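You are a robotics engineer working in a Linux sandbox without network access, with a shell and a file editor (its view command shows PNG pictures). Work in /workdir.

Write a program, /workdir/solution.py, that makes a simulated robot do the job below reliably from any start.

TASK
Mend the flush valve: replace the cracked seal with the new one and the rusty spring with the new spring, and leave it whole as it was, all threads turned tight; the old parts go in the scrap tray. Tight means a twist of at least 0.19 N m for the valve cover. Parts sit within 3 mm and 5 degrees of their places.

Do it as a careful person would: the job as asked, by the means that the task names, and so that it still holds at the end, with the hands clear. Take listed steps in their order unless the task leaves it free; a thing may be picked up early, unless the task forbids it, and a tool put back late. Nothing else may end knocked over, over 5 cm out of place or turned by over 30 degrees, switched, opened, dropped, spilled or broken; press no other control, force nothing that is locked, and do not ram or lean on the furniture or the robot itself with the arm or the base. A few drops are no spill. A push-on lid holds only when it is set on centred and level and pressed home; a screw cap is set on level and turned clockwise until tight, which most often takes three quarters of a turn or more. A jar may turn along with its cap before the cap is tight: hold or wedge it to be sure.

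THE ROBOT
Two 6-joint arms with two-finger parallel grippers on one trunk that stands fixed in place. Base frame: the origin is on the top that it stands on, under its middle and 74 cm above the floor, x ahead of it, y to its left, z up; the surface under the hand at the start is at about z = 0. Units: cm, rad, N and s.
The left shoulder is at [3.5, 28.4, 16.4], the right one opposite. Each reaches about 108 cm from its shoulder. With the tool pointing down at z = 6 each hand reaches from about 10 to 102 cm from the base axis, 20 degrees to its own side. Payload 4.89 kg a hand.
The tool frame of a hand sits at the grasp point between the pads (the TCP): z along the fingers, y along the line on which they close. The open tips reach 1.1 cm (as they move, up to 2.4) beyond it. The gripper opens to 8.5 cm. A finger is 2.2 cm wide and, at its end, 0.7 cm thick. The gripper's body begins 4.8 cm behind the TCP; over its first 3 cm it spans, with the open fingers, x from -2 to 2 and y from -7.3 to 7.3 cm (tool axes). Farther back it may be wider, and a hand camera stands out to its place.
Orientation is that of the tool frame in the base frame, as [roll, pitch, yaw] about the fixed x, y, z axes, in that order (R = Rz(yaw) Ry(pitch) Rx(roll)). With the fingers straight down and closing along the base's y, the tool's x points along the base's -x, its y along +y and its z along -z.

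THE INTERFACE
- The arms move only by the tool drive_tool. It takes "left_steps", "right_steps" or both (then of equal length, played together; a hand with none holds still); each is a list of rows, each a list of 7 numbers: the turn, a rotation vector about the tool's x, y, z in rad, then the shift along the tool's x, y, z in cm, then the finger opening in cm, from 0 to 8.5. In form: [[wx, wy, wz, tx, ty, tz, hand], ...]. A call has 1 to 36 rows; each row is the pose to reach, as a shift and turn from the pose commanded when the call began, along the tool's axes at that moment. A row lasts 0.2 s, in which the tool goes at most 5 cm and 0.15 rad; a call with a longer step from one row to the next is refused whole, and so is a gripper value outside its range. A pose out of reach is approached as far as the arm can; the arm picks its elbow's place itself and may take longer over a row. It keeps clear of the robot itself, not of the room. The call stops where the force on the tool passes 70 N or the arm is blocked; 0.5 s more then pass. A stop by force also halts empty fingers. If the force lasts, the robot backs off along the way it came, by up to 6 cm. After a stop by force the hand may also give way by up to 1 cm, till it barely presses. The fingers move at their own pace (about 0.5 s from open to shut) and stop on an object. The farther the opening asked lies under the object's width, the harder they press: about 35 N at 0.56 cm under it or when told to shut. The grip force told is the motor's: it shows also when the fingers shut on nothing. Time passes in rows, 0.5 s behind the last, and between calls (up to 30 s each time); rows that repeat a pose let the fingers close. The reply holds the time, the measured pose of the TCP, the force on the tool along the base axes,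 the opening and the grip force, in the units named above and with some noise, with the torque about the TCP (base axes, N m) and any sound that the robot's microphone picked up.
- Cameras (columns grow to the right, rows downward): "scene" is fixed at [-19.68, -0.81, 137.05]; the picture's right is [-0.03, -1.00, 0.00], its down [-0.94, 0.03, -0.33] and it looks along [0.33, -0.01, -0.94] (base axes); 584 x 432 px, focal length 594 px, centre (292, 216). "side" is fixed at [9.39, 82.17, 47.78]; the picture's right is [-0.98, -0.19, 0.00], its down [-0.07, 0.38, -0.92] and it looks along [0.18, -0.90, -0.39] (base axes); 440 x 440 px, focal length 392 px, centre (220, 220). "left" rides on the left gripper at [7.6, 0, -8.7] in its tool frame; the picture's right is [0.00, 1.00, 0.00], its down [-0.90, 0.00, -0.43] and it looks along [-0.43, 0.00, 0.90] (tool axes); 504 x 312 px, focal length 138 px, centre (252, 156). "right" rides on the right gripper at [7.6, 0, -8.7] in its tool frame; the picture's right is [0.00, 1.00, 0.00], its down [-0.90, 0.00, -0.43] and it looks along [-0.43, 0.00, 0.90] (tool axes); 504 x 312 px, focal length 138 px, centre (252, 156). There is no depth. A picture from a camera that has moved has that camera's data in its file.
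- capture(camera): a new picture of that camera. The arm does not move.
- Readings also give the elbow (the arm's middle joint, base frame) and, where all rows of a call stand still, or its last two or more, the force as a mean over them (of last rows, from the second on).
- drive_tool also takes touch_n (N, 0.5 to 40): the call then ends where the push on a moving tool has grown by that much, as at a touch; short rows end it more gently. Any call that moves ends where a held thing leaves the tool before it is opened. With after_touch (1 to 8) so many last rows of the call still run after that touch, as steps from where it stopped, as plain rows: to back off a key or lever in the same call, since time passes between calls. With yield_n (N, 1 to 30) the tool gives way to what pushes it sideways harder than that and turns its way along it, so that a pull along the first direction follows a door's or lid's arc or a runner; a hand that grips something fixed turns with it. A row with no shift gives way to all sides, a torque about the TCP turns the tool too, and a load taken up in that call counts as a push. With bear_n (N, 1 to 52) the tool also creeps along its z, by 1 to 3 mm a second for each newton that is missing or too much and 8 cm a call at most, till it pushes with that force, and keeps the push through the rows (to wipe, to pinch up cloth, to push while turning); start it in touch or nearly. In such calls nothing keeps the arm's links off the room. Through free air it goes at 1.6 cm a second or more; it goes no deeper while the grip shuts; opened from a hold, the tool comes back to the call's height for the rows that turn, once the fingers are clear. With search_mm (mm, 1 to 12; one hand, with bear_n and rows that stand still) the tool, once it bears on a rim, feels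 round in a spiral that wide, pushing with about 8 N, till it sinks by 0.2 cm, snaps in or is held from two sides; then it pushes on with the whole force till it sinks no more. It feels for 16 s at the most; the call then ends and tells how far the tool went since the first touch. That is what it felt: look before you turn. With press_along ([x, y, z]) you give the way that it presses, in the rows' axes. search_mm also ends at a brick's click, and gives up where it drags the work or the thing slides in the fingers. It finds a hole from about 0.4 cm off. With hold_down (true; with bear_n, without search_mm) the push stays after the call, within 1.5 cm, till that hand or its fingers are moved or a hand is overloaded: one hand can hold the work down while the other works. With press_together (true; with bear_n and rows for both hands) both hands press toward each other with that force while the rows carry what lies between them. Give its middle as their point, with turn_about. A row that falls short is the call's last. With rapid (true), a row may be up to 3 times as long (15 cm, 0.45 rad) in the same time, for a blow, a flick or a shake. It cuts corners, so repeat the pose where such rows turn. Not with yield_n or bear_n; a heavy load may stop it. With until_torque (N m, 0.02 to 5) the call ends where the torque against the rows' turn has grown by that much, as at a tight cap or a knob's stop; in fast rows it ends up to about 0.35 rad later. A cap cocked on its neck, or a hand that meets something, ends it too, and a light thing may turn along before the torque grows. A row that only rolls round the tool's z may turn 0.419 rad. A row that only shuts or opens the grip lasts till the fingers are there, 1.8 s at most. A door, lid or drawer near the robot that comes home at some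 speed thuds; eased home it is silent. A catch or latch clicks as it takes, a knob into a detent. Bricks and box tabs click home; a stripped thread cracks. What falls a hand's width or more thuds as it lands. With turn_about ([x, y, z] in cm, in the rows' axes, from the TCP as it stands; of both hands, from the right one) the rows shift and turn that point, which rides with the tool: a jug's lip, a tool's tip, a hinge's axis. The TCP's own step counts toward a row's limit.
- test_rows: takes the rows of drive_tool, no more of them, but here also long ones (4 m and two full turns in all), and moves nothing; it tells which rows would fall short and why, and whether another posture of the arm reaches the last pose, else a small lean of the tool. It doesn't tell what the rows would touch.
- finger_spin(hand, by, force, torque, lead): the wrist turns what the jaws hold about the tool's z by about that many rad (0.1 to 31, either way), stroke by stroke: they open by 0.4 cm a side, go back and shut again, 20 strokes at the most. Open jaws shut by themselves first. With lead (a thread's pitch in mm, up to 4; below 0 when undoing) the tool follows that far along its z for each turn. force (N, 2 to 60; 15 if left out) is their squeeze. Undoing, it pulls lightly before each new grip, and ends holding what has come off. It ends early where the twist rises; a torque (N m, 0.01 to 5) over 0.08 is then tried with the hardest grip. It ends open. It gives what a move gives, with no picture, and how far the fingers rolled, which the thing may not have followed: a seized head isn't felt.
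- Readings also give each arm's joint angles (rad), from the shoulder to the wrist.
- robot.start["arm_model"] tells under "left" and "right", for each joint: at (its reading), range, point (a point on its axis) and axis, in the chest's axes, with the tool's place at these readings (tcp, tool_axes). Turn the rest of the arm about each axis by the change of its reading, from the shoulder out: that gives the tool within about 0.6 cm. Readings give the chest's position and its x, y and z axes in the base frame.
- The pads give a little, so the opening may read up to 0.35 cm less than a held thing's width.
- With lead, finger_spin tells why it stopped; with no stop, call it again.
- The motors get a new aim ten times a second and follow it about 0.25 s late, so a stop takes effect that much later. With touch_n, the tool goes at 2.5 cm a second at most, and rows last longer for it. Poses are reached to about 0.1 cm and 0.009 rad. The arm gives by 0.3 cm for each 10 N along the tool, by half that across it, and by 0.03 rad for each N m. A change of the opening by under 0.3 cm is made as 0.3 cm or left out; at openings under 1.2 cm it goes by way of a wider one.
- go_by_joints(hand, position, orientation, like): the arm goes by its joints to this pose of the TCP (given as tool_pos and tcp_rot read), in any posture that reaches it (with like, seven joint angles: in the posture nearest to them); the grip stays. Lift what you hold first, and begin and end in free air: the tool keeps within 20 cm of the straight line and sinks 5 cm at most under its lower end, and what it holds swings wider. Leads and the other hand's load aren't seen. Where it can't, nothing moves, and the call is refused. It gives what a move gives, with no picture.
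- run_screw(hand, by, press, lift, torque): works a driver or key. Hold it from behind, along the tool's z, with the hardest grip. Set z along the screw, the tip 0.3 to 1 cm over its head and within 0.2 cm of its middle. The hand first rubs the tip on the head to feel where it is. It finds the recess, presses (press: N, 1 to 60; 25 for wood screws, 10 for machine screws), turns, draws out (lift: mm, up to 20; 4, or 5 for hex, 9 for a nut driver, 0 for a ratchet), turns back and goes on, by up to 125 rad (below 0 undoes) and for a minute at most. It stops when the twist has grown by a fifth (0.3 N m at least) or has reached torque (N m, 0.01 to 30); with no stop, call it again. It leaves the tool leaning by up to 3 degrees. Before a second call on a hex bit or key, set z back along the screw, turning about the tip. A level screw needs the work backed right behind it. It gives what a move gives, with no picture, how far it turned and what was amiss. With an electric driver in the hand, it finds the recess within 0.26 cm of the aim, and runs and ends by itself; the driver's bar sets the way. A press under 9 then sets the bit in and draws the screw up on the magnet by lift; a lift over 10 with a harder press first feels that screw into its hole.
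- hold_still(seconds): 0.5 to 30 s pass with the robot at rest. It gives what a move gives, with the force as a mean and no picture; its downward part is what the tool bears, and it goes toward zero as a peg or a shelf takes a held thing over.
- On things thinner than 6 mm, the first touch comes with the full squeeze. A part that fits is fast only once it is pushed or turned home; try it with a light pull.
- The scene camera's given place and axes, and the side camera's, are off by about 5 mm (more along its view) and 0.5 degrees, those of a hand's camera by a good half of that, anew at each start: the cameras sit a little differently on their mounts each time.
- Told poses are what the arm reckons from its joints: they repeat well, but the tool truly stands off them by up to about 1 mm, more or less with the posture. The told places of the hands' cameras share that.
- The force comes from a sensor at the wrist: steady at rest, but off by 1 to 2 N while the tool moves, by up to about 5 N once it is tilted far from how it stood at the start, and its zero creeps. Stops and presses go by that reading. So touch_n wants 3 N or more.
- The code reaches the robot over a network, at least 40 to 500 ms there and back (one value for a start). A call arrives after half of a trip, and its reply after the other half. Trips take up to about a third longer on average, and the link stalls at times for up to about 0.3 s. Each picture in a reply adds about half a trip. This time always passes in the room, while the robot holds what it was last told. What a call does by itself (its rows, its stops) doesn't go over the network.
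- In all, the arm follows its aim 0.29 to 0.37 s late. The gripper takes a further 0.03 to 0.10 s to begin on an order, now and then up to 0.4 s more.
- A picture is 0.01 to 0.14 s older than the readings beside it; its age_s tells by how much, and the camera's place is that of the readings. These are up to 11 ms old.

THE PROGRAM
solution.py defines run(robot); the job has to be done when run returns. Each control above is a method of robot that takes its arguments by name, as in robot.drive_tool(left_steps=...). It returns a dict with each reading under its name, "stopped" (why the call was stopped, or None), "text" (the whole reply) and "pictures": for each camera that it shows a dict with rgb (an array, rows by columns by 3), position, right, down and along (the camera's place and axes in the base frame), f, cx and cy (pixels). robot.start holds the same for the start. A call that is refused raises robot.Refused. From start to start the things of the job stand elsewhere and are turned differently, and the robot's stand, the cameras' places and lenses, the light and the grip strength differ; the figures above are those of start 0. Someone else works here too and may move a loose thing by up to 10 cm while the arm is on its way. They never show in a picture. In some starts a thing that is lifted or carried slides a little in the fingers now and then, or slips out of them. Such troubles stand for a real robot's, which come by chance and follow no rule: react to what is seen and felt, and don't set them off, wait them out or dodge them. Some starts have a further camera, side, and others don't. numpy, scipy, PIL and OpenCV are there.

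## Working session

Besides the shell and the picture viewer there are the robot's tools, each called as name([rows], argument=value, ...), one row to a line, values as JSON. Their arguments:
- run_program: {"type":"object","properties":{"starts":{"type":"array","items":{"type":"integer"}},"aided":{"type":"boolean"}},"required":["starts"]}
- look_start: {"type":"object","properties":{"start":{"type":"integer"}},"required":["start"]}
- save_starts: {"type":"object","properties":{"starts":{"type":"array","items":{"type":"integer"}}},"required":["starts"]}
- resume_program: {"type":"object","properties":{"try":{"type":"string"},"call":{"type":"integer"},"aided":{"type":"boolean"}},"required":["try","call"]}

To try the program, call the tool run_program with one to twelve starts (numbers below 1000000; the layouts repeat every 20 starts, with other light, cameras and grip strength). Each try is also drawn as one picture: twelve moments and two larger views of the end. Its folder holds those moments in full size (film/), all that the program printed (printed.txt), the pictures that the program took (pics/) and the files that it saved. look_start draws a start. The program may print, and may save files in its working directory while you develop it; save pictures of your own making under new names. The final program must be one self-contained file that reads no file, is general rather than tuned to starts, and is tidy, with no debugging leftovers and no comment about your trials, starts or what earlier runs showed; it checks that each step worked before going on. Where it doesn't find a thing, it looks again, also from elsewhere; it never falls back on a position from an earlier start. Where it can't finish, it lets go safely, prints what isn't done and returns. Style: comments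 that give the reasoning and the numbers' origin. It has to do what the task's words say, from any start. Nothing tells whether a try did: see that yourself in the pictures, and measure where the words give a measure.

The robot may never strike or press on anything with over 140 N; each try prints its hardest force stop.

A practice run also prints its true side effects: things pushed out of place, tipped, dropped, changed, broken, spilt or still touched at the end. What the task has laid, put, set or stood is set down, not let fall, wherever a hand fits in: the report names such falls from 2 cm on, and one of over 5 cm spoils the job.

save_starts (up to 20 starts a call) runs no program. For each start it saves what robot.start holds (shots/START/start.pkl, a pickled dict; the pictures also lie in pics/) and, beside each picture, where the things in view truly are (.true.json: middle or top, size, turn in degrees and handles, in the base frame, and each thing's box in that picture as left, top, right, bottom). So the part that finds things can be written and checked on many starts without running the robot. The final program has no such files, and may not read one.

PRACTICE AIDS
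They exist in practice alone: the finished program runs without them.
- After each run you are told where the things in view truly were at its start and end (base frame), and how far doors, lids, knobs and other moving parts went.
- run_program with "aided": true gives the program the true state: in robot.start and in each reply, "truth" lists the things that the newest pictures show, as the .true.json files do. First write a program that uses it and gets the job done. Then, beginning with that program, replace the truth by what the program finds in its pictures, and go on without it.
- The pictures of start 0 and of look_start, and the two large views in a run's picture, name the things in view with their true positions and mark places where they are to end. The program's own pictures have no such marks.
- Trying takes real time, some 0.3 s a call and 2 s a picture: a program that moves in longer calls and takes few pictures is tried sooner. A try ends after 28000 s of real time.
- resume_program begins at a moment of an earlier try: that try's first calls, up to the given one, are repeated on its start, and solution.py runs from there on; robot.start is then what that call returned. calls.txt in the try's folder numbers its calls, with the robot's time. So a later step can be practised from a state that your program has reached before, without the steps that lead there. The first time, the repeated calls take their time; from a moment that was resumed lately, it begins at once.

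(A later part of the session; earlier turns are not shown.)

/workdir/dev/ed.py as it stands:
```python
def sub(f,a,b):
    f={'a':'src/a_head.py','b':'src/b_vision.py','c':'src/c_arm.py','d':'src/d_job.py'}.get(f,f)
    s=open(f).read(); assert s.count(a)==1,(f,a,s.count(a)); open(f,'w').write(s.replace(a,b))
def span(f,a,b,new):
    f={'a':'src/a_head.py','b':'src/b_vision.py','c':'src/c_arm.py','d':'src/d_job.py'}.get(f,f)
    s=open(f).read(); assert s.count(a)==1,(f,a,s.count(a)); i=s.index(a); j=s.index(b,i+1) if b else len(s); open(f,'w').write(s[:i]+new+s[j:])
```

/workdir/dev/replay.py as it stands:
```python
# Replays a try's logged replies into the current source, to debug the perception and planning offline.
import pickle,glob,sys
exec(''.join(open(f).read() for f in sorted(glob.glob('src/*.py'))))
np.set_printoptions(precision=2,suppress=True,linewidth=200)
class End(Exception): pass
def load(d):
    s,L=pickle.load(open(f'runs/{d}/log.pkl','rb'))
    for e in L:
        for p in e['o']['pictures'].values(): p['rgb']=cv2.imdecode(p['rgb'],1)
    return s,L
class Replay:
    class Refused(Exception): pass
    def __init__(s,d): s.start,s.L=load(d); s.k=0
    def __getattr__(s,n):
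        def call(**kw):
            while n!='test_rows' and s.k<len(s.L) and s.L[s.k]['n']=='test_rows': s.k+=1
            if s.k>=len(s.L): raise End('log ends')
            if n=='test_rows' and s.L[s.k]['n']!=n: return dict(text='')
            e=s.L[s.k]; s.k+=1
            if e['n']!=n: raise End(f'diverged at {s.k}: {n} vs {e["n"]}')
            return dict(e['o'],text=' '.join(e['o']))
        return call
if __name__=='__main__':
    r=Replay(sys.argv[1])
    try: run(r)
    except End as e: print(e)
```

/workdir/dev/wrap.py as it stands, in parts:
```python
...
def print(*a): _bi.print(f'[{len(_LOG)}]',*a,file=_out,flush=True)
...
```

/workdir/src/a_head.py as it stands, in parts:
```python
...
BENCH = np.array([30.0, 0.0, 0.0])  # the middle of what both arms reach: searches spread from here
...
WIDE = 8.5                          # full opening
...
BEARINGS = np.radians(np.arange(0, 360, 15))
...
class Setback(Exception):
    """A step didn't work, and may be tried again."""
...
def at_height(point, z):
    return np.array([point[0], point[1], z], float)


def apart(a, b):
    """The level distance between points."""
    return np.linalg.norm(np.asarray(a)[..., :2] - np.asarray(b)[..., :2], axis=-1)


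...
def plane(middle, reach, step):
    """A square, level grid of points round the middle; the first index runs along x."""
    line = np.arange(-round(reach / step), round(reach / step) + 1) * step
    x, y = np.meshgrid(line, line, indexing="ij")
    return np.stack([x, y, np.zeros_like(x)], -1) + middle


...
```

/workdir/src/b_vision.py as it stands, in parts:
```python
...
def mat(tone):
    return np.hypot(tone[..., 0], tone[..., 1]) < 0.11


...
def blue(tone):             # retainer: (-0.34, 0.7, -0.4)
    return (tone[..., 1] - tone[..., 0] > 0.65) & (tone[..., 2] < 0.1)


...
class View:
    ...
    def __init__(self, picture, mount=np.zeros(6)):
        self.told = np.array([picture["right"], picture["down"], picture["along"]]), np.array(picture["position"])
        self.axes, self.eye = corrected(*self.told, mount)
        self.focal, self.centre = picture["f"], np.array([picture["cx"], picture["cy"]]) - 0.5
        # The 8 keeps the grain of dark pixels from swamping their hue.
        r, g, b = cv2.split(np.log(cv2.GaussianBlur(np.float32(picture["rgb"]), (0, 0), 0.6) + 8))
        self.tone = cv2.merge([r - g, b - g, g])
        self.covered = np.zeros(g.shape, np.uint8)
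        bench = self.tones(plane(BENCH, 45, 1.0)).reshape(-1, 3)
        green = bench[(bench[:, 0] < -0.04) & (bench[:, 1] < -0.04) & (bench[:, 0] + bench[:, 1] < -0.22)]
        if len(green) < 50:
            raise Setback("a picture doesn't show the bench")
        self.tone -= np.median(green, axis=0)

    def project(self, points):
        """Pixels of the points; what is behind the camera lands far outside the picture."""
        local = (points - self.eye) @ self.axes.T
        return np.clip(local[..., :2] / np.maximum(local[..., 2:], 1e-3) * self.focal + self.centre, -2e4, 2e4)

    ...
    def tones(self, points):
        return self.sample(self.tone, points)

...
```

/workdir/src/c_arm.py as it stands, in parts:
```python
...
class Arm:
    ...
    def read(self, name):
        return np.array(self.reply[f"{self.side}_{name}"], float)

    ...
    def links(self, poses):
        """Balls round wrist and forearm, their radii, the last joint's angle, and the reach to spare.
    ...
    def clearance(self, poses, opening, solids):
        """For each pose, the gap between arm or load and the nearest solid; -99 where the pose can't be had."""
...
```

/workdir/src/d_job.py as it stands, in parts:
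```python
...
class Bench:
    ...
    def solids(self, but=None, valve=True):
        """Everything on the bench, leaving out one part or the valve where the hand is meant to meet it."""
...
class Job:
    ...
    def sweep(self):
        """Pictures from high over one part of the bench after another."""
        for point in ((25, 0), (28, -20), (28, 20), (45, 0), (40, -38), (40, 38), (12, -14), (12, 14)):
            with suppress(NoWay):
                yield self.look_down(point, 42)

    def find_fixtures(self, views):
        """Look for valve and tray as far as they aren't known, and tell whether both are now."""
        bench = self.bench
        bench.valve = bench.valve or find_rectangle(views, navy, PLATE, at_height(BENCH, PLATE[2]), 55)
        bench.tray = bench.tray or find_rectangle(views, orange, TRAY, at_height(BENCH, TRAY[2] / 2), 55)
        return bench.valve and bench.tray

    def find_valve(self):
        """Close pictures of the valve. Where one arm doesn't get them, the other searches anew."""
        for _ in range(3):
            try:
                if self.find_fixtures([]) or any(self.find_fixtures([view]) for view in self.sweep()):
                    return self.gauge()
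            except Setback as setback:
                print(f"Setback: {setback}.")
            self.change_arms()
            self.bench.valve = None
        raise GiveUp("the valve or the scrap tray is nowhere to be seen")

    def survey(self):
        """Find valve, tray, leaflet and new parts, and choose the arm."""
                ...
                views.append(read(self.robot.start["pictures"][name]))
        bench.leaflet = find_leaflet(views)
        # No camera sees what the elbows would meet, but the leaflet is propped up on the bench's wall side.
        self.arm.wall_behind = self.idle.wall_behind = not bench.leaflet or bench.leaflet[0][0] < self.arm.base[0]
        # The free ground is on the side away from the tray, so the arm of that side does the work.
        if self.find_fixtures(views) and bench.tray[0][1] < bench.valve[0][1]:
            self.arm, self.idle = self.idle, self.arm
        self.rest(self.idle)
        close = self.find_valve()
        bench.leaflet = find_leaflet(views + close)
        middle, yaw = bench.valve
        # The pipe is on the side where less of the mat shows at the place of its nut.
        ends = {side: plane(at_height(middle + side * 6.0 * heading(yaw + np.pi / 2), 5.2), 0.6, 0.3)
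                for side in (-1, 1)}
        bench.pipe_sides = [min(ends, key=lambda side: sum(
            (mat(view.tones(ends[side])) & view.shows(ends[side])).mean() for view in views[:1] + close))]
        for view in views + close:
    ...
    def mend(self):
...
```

```bash
cd /workdir && ls runs/030_start92 runs/030_start92/pics && cut -c1-200 runs/030_start92/calls.txt | head -40
```

```text
runs/030_start92:
calls.txt
film
film.png
log.pkl
log.txt
pics
printed.txt
solution.py

runs/030_start92/pics:
000_left.json
000_left.png
000_right.json
000_right.png
000_scene.json
000_scene.png
000_side.json
000_side.png
012_right.json
012_right.png
022_left.json
022_left.png
032_right.json
032_right.png
1 0.7 s test_rows
2 2.7 s drive_tool
3 5.0 s drive_tool
4 5.1 s test_rows
5 8.7 s drive_tool
6 8.8 s test_rows
7 8.8 s test_rows
8 11.1 s drive_tool
9 12.0 s drive_tool
10 12.1 s capture
11 12.2 s test_rows
12 19.4 s drive_tool
13 21.8 s drive_tool
14 24.1 s drive_tool
15 24.2 s test_rows
16 28.0 s drive_tool
17 28.9 s drive_tool
18 29.0 s capture
19 29.4 s test_rows
20 33.2 s drive_tool
21 35.5 s drive_tool
22 37.9 s drive_tool
23 38.0 s test_rows
24 41.8 s drive_tool
25 42.7 s drive_tool
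26 42.8 s capture
27 42.9 s test_rows
28 46.7 s drive_tool
29 49.0 s drive_tool
30 51.4 s drive_tool
31 52.4 s drive_tool
32 52.4 s test_rows
33 54.2 s drive_tool
34 56.5 s drive_tool
```

```bash
cd /workdir && python -c "
from PIL import Image
import glob
fs=['000_scene','000_left','000_right','012_right','022_left','032_right']
ims=[Image.open(f'runs/030_start92/pics/{f}.png').convert('RGB') for f in fs]
W=Image.new('RGB',(3*584,2*432))
for k,im in enumerate(ims): W.paste(im,((k%3)*584,(k//3)*432))
W.save('pics/m.png')
"
```

```text
(no output)
```

View /workdir/pics/m.png

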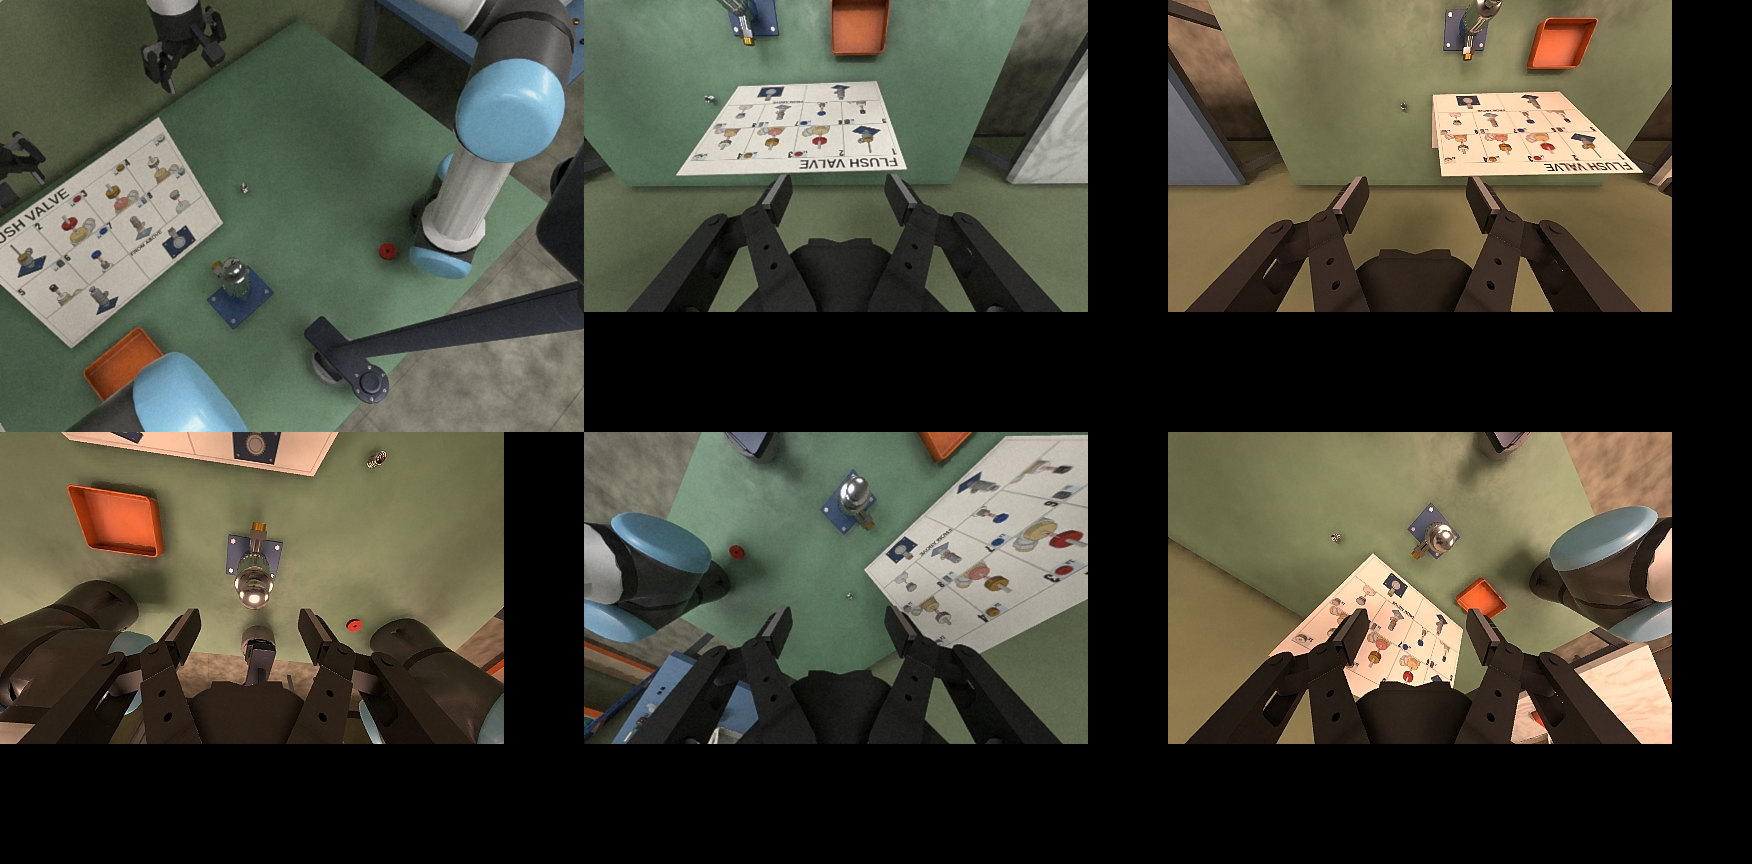

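```bash
cd /workdir && ls dev && cat dev/survey.py && cat > dev/cast.py <<'EOF'
import glob,json,sys,os
import numpy as np,cv2
from PIL import Image
exec(open('src/a_head.py').read())
seen={}
for d in sorted(glob.glob('runs/*_start*'))+sorted(glob.glob('shots/*')):
    n=d.split('start')[-1] if 'runs' in d else d.split('/')[-1]
    if n in seen: continue
    if os.path.exists(d+'/pics/000_scene.png'): seen[n]=d
out=[]
for n,d in seen.items():
    for cam in ('scene','left','right','side'):
        f=f'{d}/pics/000_{cam}.png'
        if not os.path.exists(f): continue
        p=json.load(open(f[:-4]+'.json'))
        rgb=np.array(Image.open(f).convert('RGB'))
        out.append((n,cam,p,rgb))
print(len(seen),len(out)); print(out[0][2])
import pickle; pickle.dump(out,open('/tmp/cast.pkl','wb'))
EOF
timeout 200 python dev/cast.py
```

```text
a1.py
a2.py
base.py
blobs.py
e1.py
e2.py
e3.py
e4.py
e5.py
e6.py
ed.py
fake.py
fake2.py
fallen.py
falls.py
final.py
final_v1.py
hold.py
hybrid.py
intray.py
mont.py
pic.py
regress.py
replay.py
samples.pkl
samples.py
samples2.pkl
show.py
slides.py
spring.py
src_debug
src_v1
starts.py
survey.py
t1.py
t2.py
tests.py
twist.py
wrap.py
x1.py
x2.py
x3.py
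x4.py
x5.py
x6.py
x7.py
# Checks the survey against the truth on logged tries.
import sys,io,contextlib,json,re,os
exec(open('dev/replay.py').read().split("if __name__")[0])
cv2.setNumThreads(1)
for d in sys.argv[1:]:
    d=os.path.basename(d.rstrip('/'))
    try: r=Replay(d)
    except Exception as e: continue
    k=int(d.split('start')[1])%20
    T={}
    for f in glob.glob(f'shots/{k}/pics/*.true.json'): T.update({t['name']:t for t in json.load(open(f))['things']})
    out=[]
    j=Job(r); b=j.bench; osg=b.sightings
    def sg(views,part,near,reach):
        o=osg(views,part,near,reach); t=T[part.name]['centre'] if part.name in T else [99,99]
        out.append(part.name[4:]+' '+''.join('o' if apart(p,t)<2.2 else 'x' for p in o[:7]))
        return o
    b.sightings=sg; j.locate=lambda p:out.append('LOC')
    try: j.survey()
    except (End,GiveUp) as e: out.append(str(e))
    print(d,j.arm.side,out,'pipe',b.pipe_sides,'leaf',None if not b.leaflet or 'leaflet' not in T else round(float(apart(b.leaflet[0],T['leaflet']['centre'])),1),'tray',None if not b.tray else round(float(apart(b.tray[0],T['scrap']['top'])),1),flush=True)
129 516
{'position': [-18.71, 24.17, 142.61], 'right': [-0.549, -0.8358, 0.0], 'down': [-0.7347, 0.4825, -0.4768], 'along': [0.3985, -0.2618, -0.879], 'f': 593.5, 'cx': 292.0, 'cy': 216.0, 'age_s': 0.044}
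```

```bash
cd /workdir && cat > dev/cast2.py <<'EOF'
import pickle,numpy as np,cv2
exec(open('src/a_head.py').read())
import matplotlib; matplotlib.use('Agg'); import matplotlib.pyplot as plt
out=pickle.load(open('/tmp/cast.pkl','rb'))
def bench_tones(p,rgb):
    axes=np.array([p['right'],p['down'],p['along']]); eye=np.array(p['position'])
    r,g,b=cv2.split(np.log(cv2.GaussianBlur(np.float32(rgb),(0,0),0.6)+8)); tone=cv2.merge([r-g,b-g,g])
    local=(plane(BENCH,45,1.0)-eye)@axes.T
    px=np.clip(local[...,:2]/np.maximum(local[...,2:],1e-3)*p['f']+np.array([p['cx'],p['cy']])-.5,-2e4,2e4)
    t=cv2.remap(tone,np.float32(px),None,cv2.INTER_LINEAR,borderValue=0).reshape(-1,3)
    return t[t[:,2]>0]
res=[]
for n,cam,p,rgb in out:
    t=bench_tones(p,rgb)
    g=t[(t[:,0]<-0.04)&(t[:,1]<-0.04)&(t[:,0]+t[:,1]<-0.22)]
    old=np.median(g,0) if len(g)>=50 else np.full(3,np.nan)
    g2=t[(t[:,0]<0.1)&(t[:,1]<0.1)&(t[:,0]+t[:,1]<-0.22)]
    new=np.median(g2,0) if len(g2)>=50 else np.full(3,np.nan)
    res.append((n,cam,old,new,len(g),len(g2)))
O=np.array([r[2] for r in res]);N=np.array([r[3] for r in res])
print('mean',np.nanmean(N,0),'sd',np.nanstd(N,0),'min',np.nanmin(N,0),'max',np.nanmax(N,0))
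s=N[:,0]+N[:,1]; print('sum',np.nanmean(s),np.nanstd(s),np.nanmin(s),np.nanmax(s))
for r in sorted(res,key=lambda r:-np.nan_to_num(np.abs(r[2]-r[3]).max(),nan=9))[:25]: print(r[0],r[1],r[2].round(2),r[3].round(2),r[4],r[5])
plt.figure(figsize=(7,7)); plt.plot(N[:,0],N[:,1],'.'); plt.grid(); plt.savefig('pics/m.png')
EOF
timeout 200 python dev/cast2.py
```

```text
Traceback (most recent call last):
  File "/workdir/dev/cast2.py", line 3, in <module>
    import matplotlib; matplotlib.use('Agg'); import matplotlib.pyplot as plt
    ^^^^^^^^^^^^^^^^^
ModuleNotFoundError: No module named 'matplotlib'
```

```bash
cd /workdir && sed -i '/matplotlib/d; /^plt/d' dev/cast2.py && cat >> dev/cast2.py <<'EOF'
H,_,_=np.histogram2d(N[:,0],N[:,1],bins=[np.arange(-0.5,0.13,0.04),np.arange(-0.5,0.13,0.04)])
print('      ',' '.join(f'{x:4.0f}' for x in np.arange(-50,10,4)))
for a,row in zip(np.arange(-0.5,0.13,0.04),H): print(f'{a:5.2f} ',' '.join(f'{int(x):4d}' for x in row))
EOF
timeout 200 python dev/cast2.py
```

```text
mean [-0.21422872 -0.18662305  4.7392273 ] sd [0.03614644 0.03647128 0.12745616] min [-0.3956469  -0.32764986  4.3583674 ] max [ 0.02203528 -0.04032076  5.121045  ]
sum -0.40085188 0.028326673 -0.48245287 -0.29820028
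92 right [nan nan nan] [ 0.02 -0.33  4.83] 0 3102
1000 side [-0.18 -0.2   4.68] [-0.17 -0.21  4.56] 3575 4320
60 side [-0.15 -0.21  4.65] [-0.15 -0.22  4.55] 3410 4151
209 scene [-0.4  -0.05  4.59] [-0.4  -0.04  4.66] 2323 4565
80 right [-0.16 -0.24  4.63] [-0.16 -0.24  4.6 ] 2745 2937
100 side [-0.19 -0.22  4.65] [-0.19 -0.22  4.62] 3523 3976
33 side [-0.24 -0.12  4.69] [-0.24 -0.12  4.66] 4174 4354
213 side [-0.16 -0.2   4.77] [-0.15 -0.2   4.75] 3615 3889
1014 side [-0.19 -0.22  4.72] [-0.19 -0.22  4.7 ] 3652 3976
43 side [-0.18 -0.19  4.63] [-0.18 -0.19  4.61] 3456 3731
203 side [-0.17 -0.2   4.81] [-0.17 -0.2   4.79] 3178 3373
52 side [-0.18 -0.2   4.78] [-0.18 -0.2   4.77] 4029 4227
1008 side [-0.12 -0.21  5.01] [-0.12 -0.21  4.99] 3294 3603
20 side [-0.13 -0.22  4.55] [-0.13 -0.23  4.53] 3441 3755
212 side [-0.18 -0.22  4.62] [-0.18 -0.22  4.6 ] 3792 4118
1006 side [-0.12 -0.25  4.55] [-0.12 -0.25  4.54] 3635 3753
93 side [-0.22 -0.2   4.55] [-0.22 -0.2   4.54] 3877 4047
209 side [-0.24 -0.09  4.76] [-0.24 -0.08  4.77] 2747 3111
1022 side [-0.18 -0.13  4.84] [-0.18 -0.13  4.83] 3182 3385
93 right [-0.1  -0.25  4.75] [-0.1  -0.25  4.73] 2724 2865
40 side [-0.22 -0.21  4.54] [-0.22 -0.21  4.53] 3983 4233
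75 side [-0.19 -0.23  4.52] [-0.19 -0.23  4.51] 3419 3594
1013 side [-0.23 -0.15  4.7 ] [-0.23 -0.15  4.69] 3882 4004
1003 side [-0.13 -0.22  4.57] [-0.13 -0.22  4.56] 2576 2758
22 side [-0.12 -0.26  4.47] [-0.11 -0.26  4.46] 3052 3231
        -50  -46  -42  -38  -34  -30  -26  -22  -18  -14  -10   -6   -2    2    6
-0.50     0    0    0    0    0    0    0    0    0    0    0    0    0    0    0
-0.46     0    0    0    0    0    0    0    0    0    0    0    0    0    0    0
-0.42     0    0    0    0    0    0    0    0    0    0    0    1    0    0    0
-0.38     0    0    0    0    0    0    0    0    0    0    0    0    0    0    0
-0.34     0    0    0    0    0    0    0    0    2    1    1    0    0    0    0
-0.30     0    0    0    0    0    0    0    2   15   18    2    0    0    0    0
-0.26     0    0    0    0    0    0    4   72   95   18    4    0    0    0    0
-0.22     0    0    0    0    0    1   46  113   39    6    0    0    0    0    0
-0.18     0    0    0    0    0    6   24   28    6    1    0    0    0    0    0
-0.14     0    0    0    0    0    1    5    2    0    0    0    0    0    0    0
-0.10     0    0    0    0    0    1    1    0    0    0    0    0    0    0    0
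-0.06     0    0    0    0    0    0    0    0    0    0    0    0    0    0    0
-0.02     0    0    0    0    0    0    0    0    0    0    0    0    0    0    0
 0.02     0    0    0    0    1    0    0    0    0    0    0    0    0    0    0
 0.06     0    0    0    0    0    0    0    0    0    0    0    0    0    0    0
```

```bash
cd /workdir && cat dev/replay.py && cat dev/ed.py && cat dev/regress.py && cat dev/wrap.py && cat dev/x7.py
```

```text
# Replays a try's logged replies into the current source, to debug the perception and planning offline.
import pickle,glob,sys
exec(''.join(open(f).read() for f in sorted(glob.glob('src/*.py'))))
np.set_printoptions(precision=2,suppress=True,linewidth=200)
class End(Exception): pass
def load(d):
    s,L=pickle.load(open(f'runs/{d}/log.pkl','rb'))
    for e in L:
        for p in e['o']['pictures'].values(): p['rgb']=cv2.imdecode(p['rgb'],1)
    return s,L
class Replay:
    class Refused(Exception): pass
    def __init__(s,d): s.start,s.L=load(d); s.k=0
    def __getattr__(s,n):
        def call(**kw):
            while n!='test_rows' and s.k<len(s.L) and s.L[s.k]['n']=='test_rows': s.k+=1
            if s.k>=len(s.L): raise End('log ends')
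            if n=='test_rows' and s.L[s.k]['n']!=n: return dict(text='')
            e=s.L[s.k]; s.k+=1
            if e['n']!=n: raise End(f'diverged at {s.k}: {n} vs {e["n"]}')
            return dict(e['o'],text=' '.join(e['o']))
        return call
if __name__=='__main__':
    r=Replay(sys.argv[1])
    try: run(r)
    except End as e: print(e)
def sub(f,a,b):
    f={'a':'src/a_head.py','b':'src/b_vision.py','c':'src/c_arm.py','d':'src/d_job.py'}.get(f,f)
    s=open(f).read(); assert s.count(a)==1,(f,a,s.count(a)); open(f,'w').write(s.replace(a,b))
def span(f,a,b,new):
    f={'a':'src/a_head.py','b':'src/b_vision.py','c':'src/c_arm.py','d':'src/d_job.py'}.get(f,f)
    s=open(f).read(); assert s.count(a)==1,(f,a,s.count(a)); i=s.index(a); j=s.index(b,i+1) if b else len(s); open(f,'w').write(s[:i]+new+s[j:])
# replays logs into the current source, and tells where its moves first differ from the logged ones
exec(open('dev/replay.py').read().split("if __name__")[0])
import builtins
cv2.setNumThreads(1); cs=Job.centre_spring; print=lambda *a:None; sd=Arm.send
def send(self,rows,**kw):
    try: return sd(self,rows,**kw)
    finally:
        o=r.L[r.k-1]['kw'].get(self.side+'_steps')
        if o is None or np.abs(np.array(o[-1])-rows[-1])[:6].max()>0.3: raise End(f'differs at {r.k} of {len(r.L)} {r.L[r.k-1]["st"][-5:-1]}')
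Arm.send=send; same=0
for d in sys.argv[1:]:
    r=Replay(d[5:]); Job.centre_spring=cs if any('centre_spring' in e['st'] for e in r.L) else lambda s:None
    try: run(r); same+=1
    except End as e: builtins.print(d[5:],e,flush=True)
builtins.print('same',same)


# ---- development wrapper: logging and watchdog only
import time as _t, pickle as _pk, sys as _sys, signal as _sg, traceback as _tb, builtins as _bi
cv2.setNumThreads(1)
_LOG=[]; _T0=_t.time(); _LIMIT=2200; _sg.alarm(_LIMIT+200); _out=open('log.txt','w')
def print(*a): _bi.print(f'[{len(_LOG)}]',*a,file=_out,flush=True)
class _Spy:
    def __init__(s,r): s.r=r; s.start=r.start; s.Refused=r.Refused
    def __getattr__(s,n):
        f=getattr(s.r,n)
        def call(**kw):
            if _t.time()-_T0>_LIMIT: raise RuntimeError('watchdog')
            t=_t.time(); o=f(**kw)
            st=[x.name for x in _tb.extract_stack()[:-1] if x.filename.endswith('solution.py') and x.name not in('run','mend','<genexpr>','send')]
            e={k:v for k,v in o.items() if k not in('text','pictures')}
            e['pictures']={c:dict(p,rgb=cv2.imencode('.png',p['rgb'])[1]) for c,p in o['pictures'].items()}
            _LOG.append(dict(n=n,kw=kw,o=e,st=st,t=t-_T0,dt=_t.time()-t))
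            s.truth=o.pop('truth',None) or getattr(s,'__dict__').get('truth')
            return o
        return call
_run=run
def run(robot):
    try: _run(_Spy(robot))
    except BaseException: print(_tb.format_exc()); _bi.print('CRASH')
    finally:
        _pk.dump((robot.start,_LOG),open('log.pkl','wb')); _bi.print('real',round(_t.time()-_T0),'cpu',round(_t.process_time()),open('log.txt').read().splitlines()[-1:])

# dev only: lets go of two random parts in mid-carry, to exercise the recovery
import sys as _s
_ALL=[(n,k) for n in('push button','valve cover','spring retainer','strainer','piston') for k in(0,1)]+[(n,0) for n in('rusty spring','cracked seal','new seal','new spring')]
_move=Arm.move; _cnt={}; _plan={}
def _mv(self,*poses,**kw):
    if not _plan:
        rng=np.random.default_rng(int(self.robot.start['pictures']['scene']['rgb'].sum()))
        for i in rng.choice(len(_ALL),2,replace=False): _plan[_ALL[i]]=rng.uniform(0.05,0.7)
    if self.load and _s._getframe(1).f_code.co_name=='approach' and apart(poses[0],poses[-1])>8:
        n=_cnt[self.load.name]=_cnt.get(self.load.name,-1)+1
        if (self.load.name,n) in _plan:
            f=_plan[self.load.name,n]; f=1-f if self.pose[2]>15 else f
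            mid=(1-f)*poses[0]+f*poses[-2]; _move(self,poses[0]); start=self.pose; start[3]=poses[0][3]-wrap(poses[0][3]-start[3])
            path=between(start,mid,3.5,TURN_STEP)+between(mid,poses[-2],3.5,TURN_STEP)[:2]; path=[start]+path[:35]; self.opening=WIDE; print('DROP',self.load.name,np.round(mid,1))
            self.send(self.rows_for(path,[0]*(len(path)-3)+[WIDE]*3)); self.set_fingers(0.0)
    return _move(self,*poses,**kw)
Arm.move=_mv
```

```bash
cd /workdir && cat > /tmp/r92.py <<'EOF'
exec(open('dev/replay.py').read().split("if __name__")[0])
cv2.setNumThreads(1)
r=Replay('030_start92'); j=Job(r)
print([(t['name'],t.get('centre',t.get('top'))) for t in r.start['truth']] if 'truth' in r.start else None)
og=Job.gauge
def g(s):
    print('gauge',s.arm.side,s.bench.valve,s.bench.tray,s.bench.leaflet,s.arm.base)
    over=at_height(s.bench.valve[0],23.5)
    P=np.array([np.r_[over,b,0] for b in BEARINGS])
    print(s.arm.clearance(P,WIDE,s.bench.solids())); print(s.arm.links(P)[3])
    return og(s)
Job.gauge=g
try: j.survey()
except (End,GiveUp) as e: print(e)
EOF
timeout 200 python /tmp/r92.py
```

```text
[('new seal', [9.3, -26.6, 0.5]), ('new spring', [44.4, -13.5, 1.0]), ('valve cover', [24.3, 5.0, 11.5]), ('push button', [24.3, 5.0, 17.6]), ('scrap', [27.8, 32.0, 0.4]), ('leaflet', [50.0, 17.5, 13.3]), ('scrap tray', [27.8, 32.0, 1.5])]
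gauge right (array([24.5,  5.5,  0. ]), np.float64(1.5707963267948966)) (array([28.5, 32.5,  0. ]), np.float64(1.5707963267948966)) (array([48., 18.,  0.]), np.float64(0.03500000000000003)) [  6.   -41.99  16.38]
[4.51 4.51 4.51 4.51 4.51 4.51 4.51 4.51 4.51 4.51 4.51 4.51 4.51 4.51 4.51 4.51 4.51 4.51 4.51 4.51 4.51 4.51 4.51 4.51]
[ 8.42  5.8   3.18  0.56  0.22  2.84  5.46  8.08 10.7  13.31 15.93 18.55 21.17 23.79 26.4  29.02 29.36 26.74 24.12 21.51 18.89 16.27 13.65 11.03]
Setback: a picture doesn't show the bench.
gauge left (array([ -1., -35.,   0.]), np.float64(0.08726646259971647)) (array([28.5, 32.5,  0. ]), np.float64(1.5707963267948966)) (array([48., 18.,  0.]), np.float64(0.03500000000000003)) [ 6.   42.01 16.38]
[ -8.68  -8.68  -8.68  -8.68  -9.06  -8.68  -8.68  -8.68  -8.68  -8.68  -8.68  -8.68  -8.68  -8.68  -8.68  -8.68  -8.68  -8.68 -99.    -8.68  -8.68  -8.68  -8.68  -8.68]
[ 7.8   7.8   7.8   7.8   7.8   7.8   7.8   7.8   7.8   7.8   7.8   7.8   7.8   7.8   7.8   7.77  5.16  2.54 -0.08  0.87  3.48  6.1   7.8   7.8 ]
Setback: the left arm finds no clear way.
Setback: a picture doesn't show the bench.
the valve or the scrap tray is nowhere to be seen
```

```bash
cd /workdir && cat > dev/cast3.py <<'EOF'
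import pickle,numpy as np,cv2,glob,json,random
from PIL import Image
exec(open('dev/cast2.py').read().split('res=[]')[0])
random.seed(1)
fs=[f for f in glob.glob('runs/02[3-9]*/pics/*.png')+glob.glob('runs/03*/pics/*.png') if '/000_' not in f]
random.shuffle(fs); print(len(fs))
for f in fs[:900]+glob.glob('runs/030_start92/pics/0[1-9]*.png'):
    try: out.append((f[5:],'',json.load(open(f[:-4]+'.json')),np.array(Image.open(f).convert('RGB'))))
    except Exception as e: pass
res=[]
for n,cam,p,rgb in out:
    t=bench_tones(p,rgb)
    g=t[(t[:,0]<-0.04)&(t[:,1]<-0.04)&(t[:,0]+t[:,1]<-0.22)]
    old=np.median(g,0) if len(g)>=50 else np.full(3,np.nan)
    g2=t[(t[:,0]<0.15)&(t[:,0]*0.6+t[:,1]<-0.18)]
    m=np.median(g2,0)
    for r in (0.11,0.11):
        m=np.median(g2[np.hypot(*(g2-m)[:,:2].T)<r],0)
    res.append((n,cam,old,m,len(g),len(g2),np.median(g2,0)))
D=np.array([np.abs(r[2]-r[3]) for r in res]); print(np.nanpercentile(D,[50,90,99],axis=0))
for r in sorted(res,key=lambda r:-np.nan_to_num((np.abs(r[2]-r[3])*[2,2,1]).max(),nan=9))[:25]: print(r[0],r[1],r[2].round(2),r[3].round(2),r[6].round(2),r[4],r[5])
EOF
timeout 400 python dev/cast3.py
```

```text
2498
[[0.00064836 0.00044667 0.00356102]
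 [0.00235428 0.00176204 0.01490831]
 [0.00606271 0.00643037 0.04773085]]
92 right [nan nan nan] [ 0.02 -0.33  4.83] [ 0.03 -0.33  4.83] 0 3365
030_start92/pics/012_right.png  [nan nan nan] [ 0.04 -0.31  4.89] [ 0.04 -0.31  4.89] 15 3465
030_start92/pics/032_right.png  [nan nan nan] [ 0.02 -0.33  4.91] [ 0.02 -0.33  4.91] 13 3756
024_start1014/pics/361_left.png  [-0.26 -0.16  4.58] [-0.27 -0.17  4.72] [-0.26 -0.16  4.63] 2618 2456
1000 side [-0.18 -0.2   4.68] [-0.19 -0.19  4.78] [-0.17 -0.2   4.53] 3575 4415
024_start1018/pics/286_right.png  [-0.2  -0.22  4.64] [-0.21 -0.23  4.73] [-0.19 -0.21  4.51] 3484 3909
029_start90/pics/654_right.png  [-0.25 -0.1   4.8 ] [-0.25 -0.1   4.87] [-0.25 -0.1   4.85] 2472 2214
3 side [-0.23 -0.13  4.82] [-0.24 -0.12  4.9 ] [-0.23 -0.13  4.82] 5322 5336
209 scene [-0.4  -0.05  4.59] [-0.4  -0.04  4.67] [-0.4  -0.04  4.67] 2323 4509
35 side [-0.22 -0.16  4.66] [-0.22 -0.16  4.73] [-0.22 -0.16  4.66] 3579 3566
029_start81/pics/434_right.png  [-0.19 -0.18  4.51] [-0.2  -0.18  4.58] [-0.19 -0.18  4.48] 2600 2701
029_start82/pics/323_right.png  [-0.13 -0.22  4.87] [-0.13 -0.22  4.81] [-0.13 -0.21  4.76] 2699 3230
33 side [-0.24 -0.12  4.69] [-0.25 -0.12  4.76] [-0.24 -0.12  4.69] 4174 4163
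024_start1013/pics/286_right.png  [-0.18 -0.19  4.48] [-0.18 -0.19  4.55] [-0.18 -0.19  4.4 ] 4393 4660
215 side [-0.24 -0.19  4.64] [-0.25 -0.19  4.7 ] [-0.24 -0.19  4.64] 4301 4290
024_start1020/pics/308_left.png  [-0.2  -0.15  4.36] [-0.21 -0.15  4.41] [-0.2  -0.15  4.36] 4760 4730
93 side [-0.22 -0.2   4.55] [-0.23 -0.2   4.61] [-0.22 -0.2   4.55] 3877 3980
029_start83/pics/551_right.png  [-0.21 -0.16  4.54] [-0.21 -0.16  4.58] [-0.21 -0.16  4.55] 3585 3549
15 left [-0.23 -0.18  4.77] [-0.23 -0.18  4.81] [-0.23 -0.18  4.77] 2508 2538
024_start1018/pics/281_right.png  [-0.21 -0.23  4.68] [-0.22 -0.24  4.72] [-0.2  -0.22  4.65] 4196 4546
029_start80/pics/368_left.png  [-0.18 -0.18  4.38] [-0.18 -0.18  4.42] [-0.18 -0.18  4.37] 4918 4974
029_start85/pics/625_right.png  [-0.21 -0.1   4.32] [-0.21 -0.1   4.36] [-0.21 -0.1   4.36] 1048 980
024_start1018/pics/333_right.png  [-0.2  -0.21  4.9 ] [-0.2  -0.21  4.94] [-0.2  -0.21  4.86] 2743 2965
029_start85/pics/165_left.png  [-0.19 -0.12  4.89] [-0.19 -0.12  4.84] [-0.19 -0.12  4.84] 2339 2072
025_start1023/pics/168_right.png  [-0.18 -0.11  4.86] [-0.18 -0.11  4.82] [-0.18 -0.12  4.81] 2316 1931
```

```bash
cd /workdir && python - <<'EOF'
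exec(open('dev/ed.py').read())
span('b','        bench = self.tones(plane(BENCH, 45, 1.0)).reshape(-1, 3)','    def project','''        # A warm or cold cast trades 1 of red for 0.6 of blue. Across that line the mat is at -0.31 and grey
        # at -0.04; along it the mat is at -0.21, give or take 0.25, and brass and rust lie 0.45 beyond.
        green = self.tones(plane(BENCH, 45, 1.0)).reshape(-1, 3)
        green = green[(0.6 * green[:, 0] + green[:, 1] < -0.18) & (green[:, 0] < 0.15)]
        if len(green):
            green = green[mat(green - np.median(green, axis=0))]
        if len(green) < 50:
            raise Setback("a picture doesn't show the bench")
        self.tone -= np.median(green, axis=0)

''')
sub('d','''    def find_valve(self):
        """Close pictures of the valve. Where one arm doesn't get them, the other searches anew."""
        for _ in range(3):
            try:
                if self.find_fixtures([]) or any(self.find_fixtures([view]) for view in self.sweep()):''','''    def find_valve(self, views):
        """Close pictures of the valve. Where one arm doesn't get them, the other searches anew.

        The search takes all its views together: then the blue caps of the arms, which stand high, fall apart.
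        """
        for _ in range(3):
            try:
                if self.find_fixtures([]) or self.find_fixtures(views + list(self.sweep())):''')
sub('d','close = self.find_valve()','close = self.find_valve(views)')
EOF
ls runs/*/log.pkl | cut -d/ -f2 | cut -d_ -f1 | uniq -c | tr '\n' ' '
cat > dev/regress_cast.py <<'EOF'
# replays logs with a colour cast put on every picture
import sys
gain=[float(x) for x in sys.argv.pop(1).split(',')]
src=open('dev/regress.py').read()
src=src.replace("r=Replay(d[5:]);","r=Replay(d[5:]); cast(r);")
def cast(r):
    for o in [r.start]+[e['o'] for e in r.L]:
        for p in o['pictures'].values(): p['rgb']=np.uint8(np.clip(p['rgb']*np.array(gain),0,255))
exec(src)
EOF
```

```text
      6 010       4 011       4 012       6 013       4 014       1 015      12 016      12 017      12 018      12 019      12 020      12 021       4 025       1 028      12 029      12 030 
```

```bash
cd /workdir && (timeout 560 python dev/regress_cast.py 1.26,1,0.87 runs/021_* > /tmp/w.txt 2>&1 &) ; timeout 560 python dev/regress_cast.py 0.83,1,1.16 runs/021_* > /tmp/c.txt 2>&1; sleep 5; cut -c1-170 /tmp/w.txt; echo; cut -c1-170 /tmp/c.txt
```

```text
021_start48 differs at 171 of 413 ['transfer', 'make_room', 'park', 'approach']
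021_start60 differs at 158 of 352 ['transfer', 'attempt', 'fit_ring', 'thread_on']
021_start66 differs at 178 of 341 ['transfer', 'attempt', 'fit_ring', 'release']
021_start69 differs at 59 of 366 ['transfer', 'attempt', 'park', 'approach']

021_start48 differs at 70 of 413 ['transfer', 'attempt', 'park', 'approach']
021_start59 differs at 134 of 321 ['fetch', 'locate', 'look_down', 'approach']
021_start60 differs at 158 of 352 ['transfer', 'attempt', 'fit_ring', 'thread_on']
021_start61 differs at 202 of 317 ['attempt', 'fetch', 'pick_up', 'approach']
021_start66 differs at 29 of 341 ['transfer', 'attempt', 'park', 'approach']
021_start69 differs at 59 of 366 ['transfer', 'attempt', 'park', 'approach']
021_start72 differs at 299 of 421 ['transfer', 'attempt', 'fetch', 'pick_up']
021_start75 differs at 59 of 359 ['transfer', 'attempt', 'park', 'approach']
same 4
```

```bash
cd /workdir && timeout 560 python dev/regress_cast.py 1,1,1 runs/021_* | cut -c1-170
```

```text
021_start48 differs at 70 of 413 ['transfer', 'attempt', 'park', 'approach']
021_start60 differs at 158 of 352 ['transfer', 'attempt', 'fit_ring', 'thread_on']
021_start66 differs at 178 of 341 ['transfer', 'attempt', 'fit_ring', 'release']
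021_start69 differs at 59 of 366 ['transfer', 'attempt', 'park', 'approach']
021_start75 differs at 213 of 359 ['transfer', 'attempt', 'fit_ring', 'release']
same 7
```

```bash
cd /workdir && cut -c1-170 /tmp/w.txt; cat > /tmp/rc.py <<'EOF'
import sys
exec(open('dev/replay.py').read().split("if __name__")[0])
cv2.setNumThreads(1); Job.centre_spring=lambda s:None
for d,upto in (('021_start59',134),('021_start61',202),('021_start72',299)):
  for gain in ([1,1,1],[0.83,1,1.16]):
    r=Replay(d); r.L=r.L[:upto]
    for o in [r.start]+[e['o'] for e in r.L]:
        for p in o['pictures'].values(): p['rgb']=np.uint8(np.clip(p['rgb']*np.array(gain),0,255))
    j=Job(r); pr=print; print=lambda *a:None
    try: j.mend()
    except End as e: pass
    print=pr
    print(d,gain,r.k,j.bench.leaflet,[(p.name,p.place[:2],p.turns,p.lying) for p in j.bench.parts if p.where=='bench'])
EOF
timeout 500 python /tmp/rc.py | sed 's/array//g; s/np.float64//g'
```

```text
021_start48 differs at 171 of 413 ['transfer', 'make_room', 'park', 'approach']
021_start60 differs at 158 of 352 ['transfer', 'attempt', 'fit_ring', 'thread_on']
021_start66 differs at 178 of 341 ['transfer', 'attempt', 'fit_ring', 'release']
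021_start69 differs at 59 of 366 ['transfer', 'attempt', 'park', 'approach']
021_start75 differs at 59 of 359 ['transfer', 'attempt', 'park', 'approach']
same 7
021_start59 [1, 1, 1] 134 (([ 49., -28.,   0.]), (6.073745796940266)) [('push button', ([29.02, -2.95]), 0, None), ('valve cover', ([ 28.04, -31.94]), 0, None), ('spring retainer', ([17.07, -1.98]), 0, None), ('strainer', ([36.04, -9.02]), 0, None), ('piston', ([38.05,  0.98]), 0, None), ('new seal', ([  6.83, -21.34]), 0, None), ('new spring', ([ 15.63, -23.97]), 0, None)]
021_start59 [0.83, 1, 1.16] 134 (([ 49., -28.,   0.]), (6.073745796940266)) [('push button', ([29.02, -2.95]), 0, None), ('valve cover', ([ 28.04, -31.94]), 0, None), ('spring retainer', ([17.07, -1.98]), 0, None), ('strainer', ([36.04, -9.02]), 0, None), ('piston', ([38.05,  0.98]), 0, None), ('new seal', ([  7.33, -20.96]), 0, None), ('new spring', ([ 15.63, -23.97]), 0, None)]
021_start61 [1, 1, 1] 202 (([ 56., -12.,   0.]), (-0.03499999999999999)) [('push button', ([ 22.1 , -19.01]), 0, None), ('valve cover', ([ 34.  , -26.98]), 0, None), ('spring retainer', ([20.07,  7.98]), 0, None), ('new spring', ([ 29.87, -14.75]), 0, None)]
021_start61 [0.83, 1, 1.16] 202 (([ 56., -12.,   0.]), (-0.03499999999999999)) [('push button', ([ 22.1 , -19.01]), 0, None), ('valve cover', ([ 34.  , -26.98]), 0, None), ('spring retainer', ([20.07,  7.98]), 0, None), ('new spring', ([ 29.84, -14.72]), 0, None)]
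021_start72 [1, 1, 1] 299 (([48., 17.,  0.]), (0.03500000000000003)) [('push button', ([24.02, -8.99]), 0, None), ('valve cover', ([ 38.7 , -21.35]), 1, (-0.23399768769741058))]
021_start72 [0.83, 1, 1.16] 299 (([48., 17.,  0.]), (0.03500000000000003)) [('push button', ([24.02, -8.99]), 0, None), ('valve cover', ([ 38.67, -21.47]), 1, (-0.23333217203617096))]
```

```bash
cd /workdir && for s in 99 97 98; do echo == $s; grep -v "is on the\|is in the" runs/030_start$s/log.txt | cut -c1-140 | head -24; done; cat dev/pic.py; cat dev/show.py; cat dev/blobs.py
```

```text
== 99
[111] Setback: the piston has slipped out of the fingers.
[175] DROP piston [32.9  0.2 25.8 -0.5  0.7]
[177] Setback: the piston has slipped out of the fingers.
[212] Setback: the strainer isn't where it was.
[301] DROP valve cover [ 23.4 -22.8  33.6  -0.9   0. ]
[303] Setback: the valve cover has slipped out of the fingers.
[336] Setback: the right arm fell short of a pose.
[339] Setback: the right arm fell short of a pose.
[341] Setback: the right arm finds no way to its rest.
[343] Setback: the right arm finds no way to its rest.
[345] Setback: the right arm finds no way to its rest.
[347] Setback: the right arm finds no way to its rest.
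[349] Setback: the right arm finds no way to its rest.
[351] Setback: the right arm finds no way to its rest.
[353] Setback: the right arm finds no way to its rest.
[353] Giving up: the valve cover can't be brought to the stem.
[355] Setback: the right arm finds no way to its rest.
[357] Setback: the right arm finds no way to its rest.
[359] Setback: the right arm finds no way to its rest.
[359] Not done: the valve cover to the stem, the push button to the stem
== 97
[59] DROP valve cover [27.2 -9.7 33.6 -0.1 -0. ]
[61] Setback: the valve cover has slipped out of the fingers.
[115] DROP spring retainer [29.1  5.6 25.8  2.   0.7]
[117] Setback: the spring retainer has slipped out of the fingers.
[217] Setback: the new seal isn't where it was.
[353] Setback: the left hand has no room to grip the valve cover.
[362] Setback: the right hand has no room to grip the valve cover.
[371] Setback: the left hand has no room to grip the valve cover.
[380] Setback: the right hand has no room to grip the valve cover.
[389] Setback: the left hand has no room to grip the valve cover.
[398] Setback: the right hand has no room to grip the valve cover.
[407] Setback: the left hand has no room to grip the valve cover.
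[416] Setback: the right hand has no room to grip the valve cover.
[425] Setback: the left hand has no room to grip the valve cover.
[434] Setback: the right hand has no room to grip the valve cover.
[434] Giving up: the valve cover can't be brought to the stem.
[438] Not done: the valve cover to the stem, the push button to the stem
== 98
[59] DROP valve cover [ 25.9 -30.2  33.7  -1.2  -0. ]
[61] Setback: the valve cover has slipped out of the fingers.
[132] DROP cracked seal [25.7  2.8 24.7 -1.2  0.7]
[134] Setback: the cracked seal has slipped out of the fingers.
[150] Setback: the right hand has no room to grip the cracked seal.
[171] Setback: the right hand has no room to grip the cracked seal.
[196] Setback: the left hand has no room to grip the cracked seal.
[205] Setback: the right hand has no room to grip the cracked seal.
[214] Setback: the left hand has no room to grip the cracked seal.
[223] Setback: the right hand has no room to grip the cracked seal.
[232] Setback: the left hand has no room to grip the cracked seal.
[241] Setback: the right hand has no room to grip the cracked seal.
[250] Setback: the left hand has no room to grip the cracked seal.
[419] The valve cover took a twist of 0.78 N m.
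[452] Not done: the cracked seal to the tray
# pic.py cols scale crop(l,t,r,b|-|c) RUN:call ...  -> pics/m.png
import pickle,sys,os,numpy as np,cv2
if os.path.exists('pics/m.png'): os.remove('pics/m.png')
cols,sc,crop=int(sys.argv[1]),float(sys.argv[2]),sys.argv[3]
if crop=='c': crop='217,152,287,222'
C={}; ims=[]; run=None
for a in sys.argv[4:]:
    if ':' in a: run,a=a.split(':')
    if run not in C: C[run]=pickle.load(open(f'runs/{run}/log.pkl','rb'))[1]
    im=cv2.imdecode(list(C[run][int(a)-1]['o']['pictures'].values())[0]['rgb'],1)[...,::-1]
    if crop!='-': l,t,r,b=map(int,crop.split(',')); im=im[t:b,l:r]
    im=cv2.resize(np.ascontiguousarray(im),None,fx=sc,fy=sc,interpolation=cv2.INTER_CUBIC)
    cv2.putText(im,f'{run[-7:]}:{a}',(2,10),0,0.35,(0,255,255)); ims.append(im)
h=max(i.shape[0] for i in ims); w=max(i.shape[1] for i in ims)
M=np.zeros((h*((len(ims)+cols-1)//cols),w*cols,3),np.uint8)
for k,i in enumerate(ims): M[k//cols*h:k//cols*h+i.shape[0],k%cols*w:k%cols*w+i.shape[1]]=i
cv2.imwrite('pics/m.png',M); print(M.shape)
# show.py RUN from to thing : one line per call of a try's log
import pickle,sys,numpy as np
np.set_printoptions(precision=2,suppress=True,linewidth=250)
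s,L=pickle.load(open(f'runs/{sys.argv[1]}/log.pkl','rb'))
a,b=int(sys.argv[2]),int(sys.argv[3]); names=sys.argv[4:]
f=lambda v,n=2:'('+' '.join(f'{x:.{n}f}' for x in v)+')'
for k,e in list(enumerate(L,1))[a-1:b]:
    o=e['o']
    if e['n']=='test_rows': continue
    T=' '.join(f"{t['name'][:9]}{f(t.get('centre',t.get('top')),1)}{t.get('yaw',0):.0f}" for t in o.get('truth',[]) if any(n in t['name'] for n in names))
    if e['n']=='capture': print(k,'capture',e['kw']['camera'],'/'.join(e['st'][1:]),T); continue
    sd='left' if 'left_steps' in e['kw'] or e['kw'].get('hand')=='left' else 'right'
    kw={x:y for x,y in e['kw'].items() if 'steps' not in x}
    extra={x:y for x,y in o.items() if not x.startswith(('left_','right_','chest','stopped')) and x not in('stopped','time_s','truth','pictures') and 'allow' not in x}
    print(k,f"{o['time_s']:.0f}s",'/'.join(e['st'][-2:]),' '.join(f'{x}={y}' for x,y in kw.items() if x!='press_along'),f(o[sd+'_tool_pos']),f"y{o[sd+'_tcp_rot'][2]:.2f}",'F'+f(o[sd+'_wrist_force'],1),'T'+f(o[sd+'_torque']),'g',o[sd+'_finger_gap'],o[sd+'_gripper_force'],(o['stopped'] or '').replace('stopped in ','STOP ').replace(' (right hand)','').replace('the force on the tool changed by as much as was asked','touch').split('; the commanded')[0][:170],str(extra)[:150] if extra else '',T)
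# blobs.py RUN from to : why find_blobs takes or refuses the patch at the part's true place
src=open('dev/replay.py').read().split("if __name__")[0]
src=src.replace("exec(''.join(open(f).read() for f in sorted(glob.glob('src/*.py'))))","exec(patch(''.join(open(f).read() for f in sorted(glob.glob('src/*.py')))))")
def patch(t):
    t=t.replace("    blobs = []\n    for contour","    blobs = []; tr=note(view,part,near,reach,grid,shown,mask)\n    for contour")
    t=t.replace("        if misfit > 1.2","        if tr is not None and apart(place,tr)<3: builtins.print('   ',place[:2],'misfit',round(misfit,2),'sides',np.array(sides)*step,'area',round(area,1))\n        if misfit > 1.2")
    t=t.replace("        if alone > 0.45","        if tr is not None and apart(place,tr)<3: builtins.print('      alone',round(alone,2),'contrast',round(contrast,2))\n        if alone > 0.45")
    return t
exec(src)
import builtins
cv2.setNumThreads(1)
r=Replay(sys.argv[1]); a,b=int(sys.argv[2]),int(sys.argv[3])
def note(view,part,near,reach,grid,shown,mask):
    if r.k>b: raise End('')
    T=[t for e in r.L[:r.k] for t in e['o'].get('truth',[]) if t['name']==part.name]
    if r.k<a or not T: return None
    tr=np.array(T[-1]['centre']); d=apart(grid,tr)<part.width/2
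    builtins.print(r.k,part.name,'eye',view.eye,'near',near[:2],reach,'shown',d.any() and round(shown[d].mean(),2),'mask',d.any() and round(mask[d].mean(),2))
    if r.k==a:
        j=sys._getframe().f_back
        while 'job' not in j.f_locals: j=j.f_back
        builtins.print([(p.name,p.place,p.sure) for p in j.f_locals['job'].bench.parts if p.where=='bench'])
    return tr
print=lambda *a:None
try: run(r)
except End as e: pass
```

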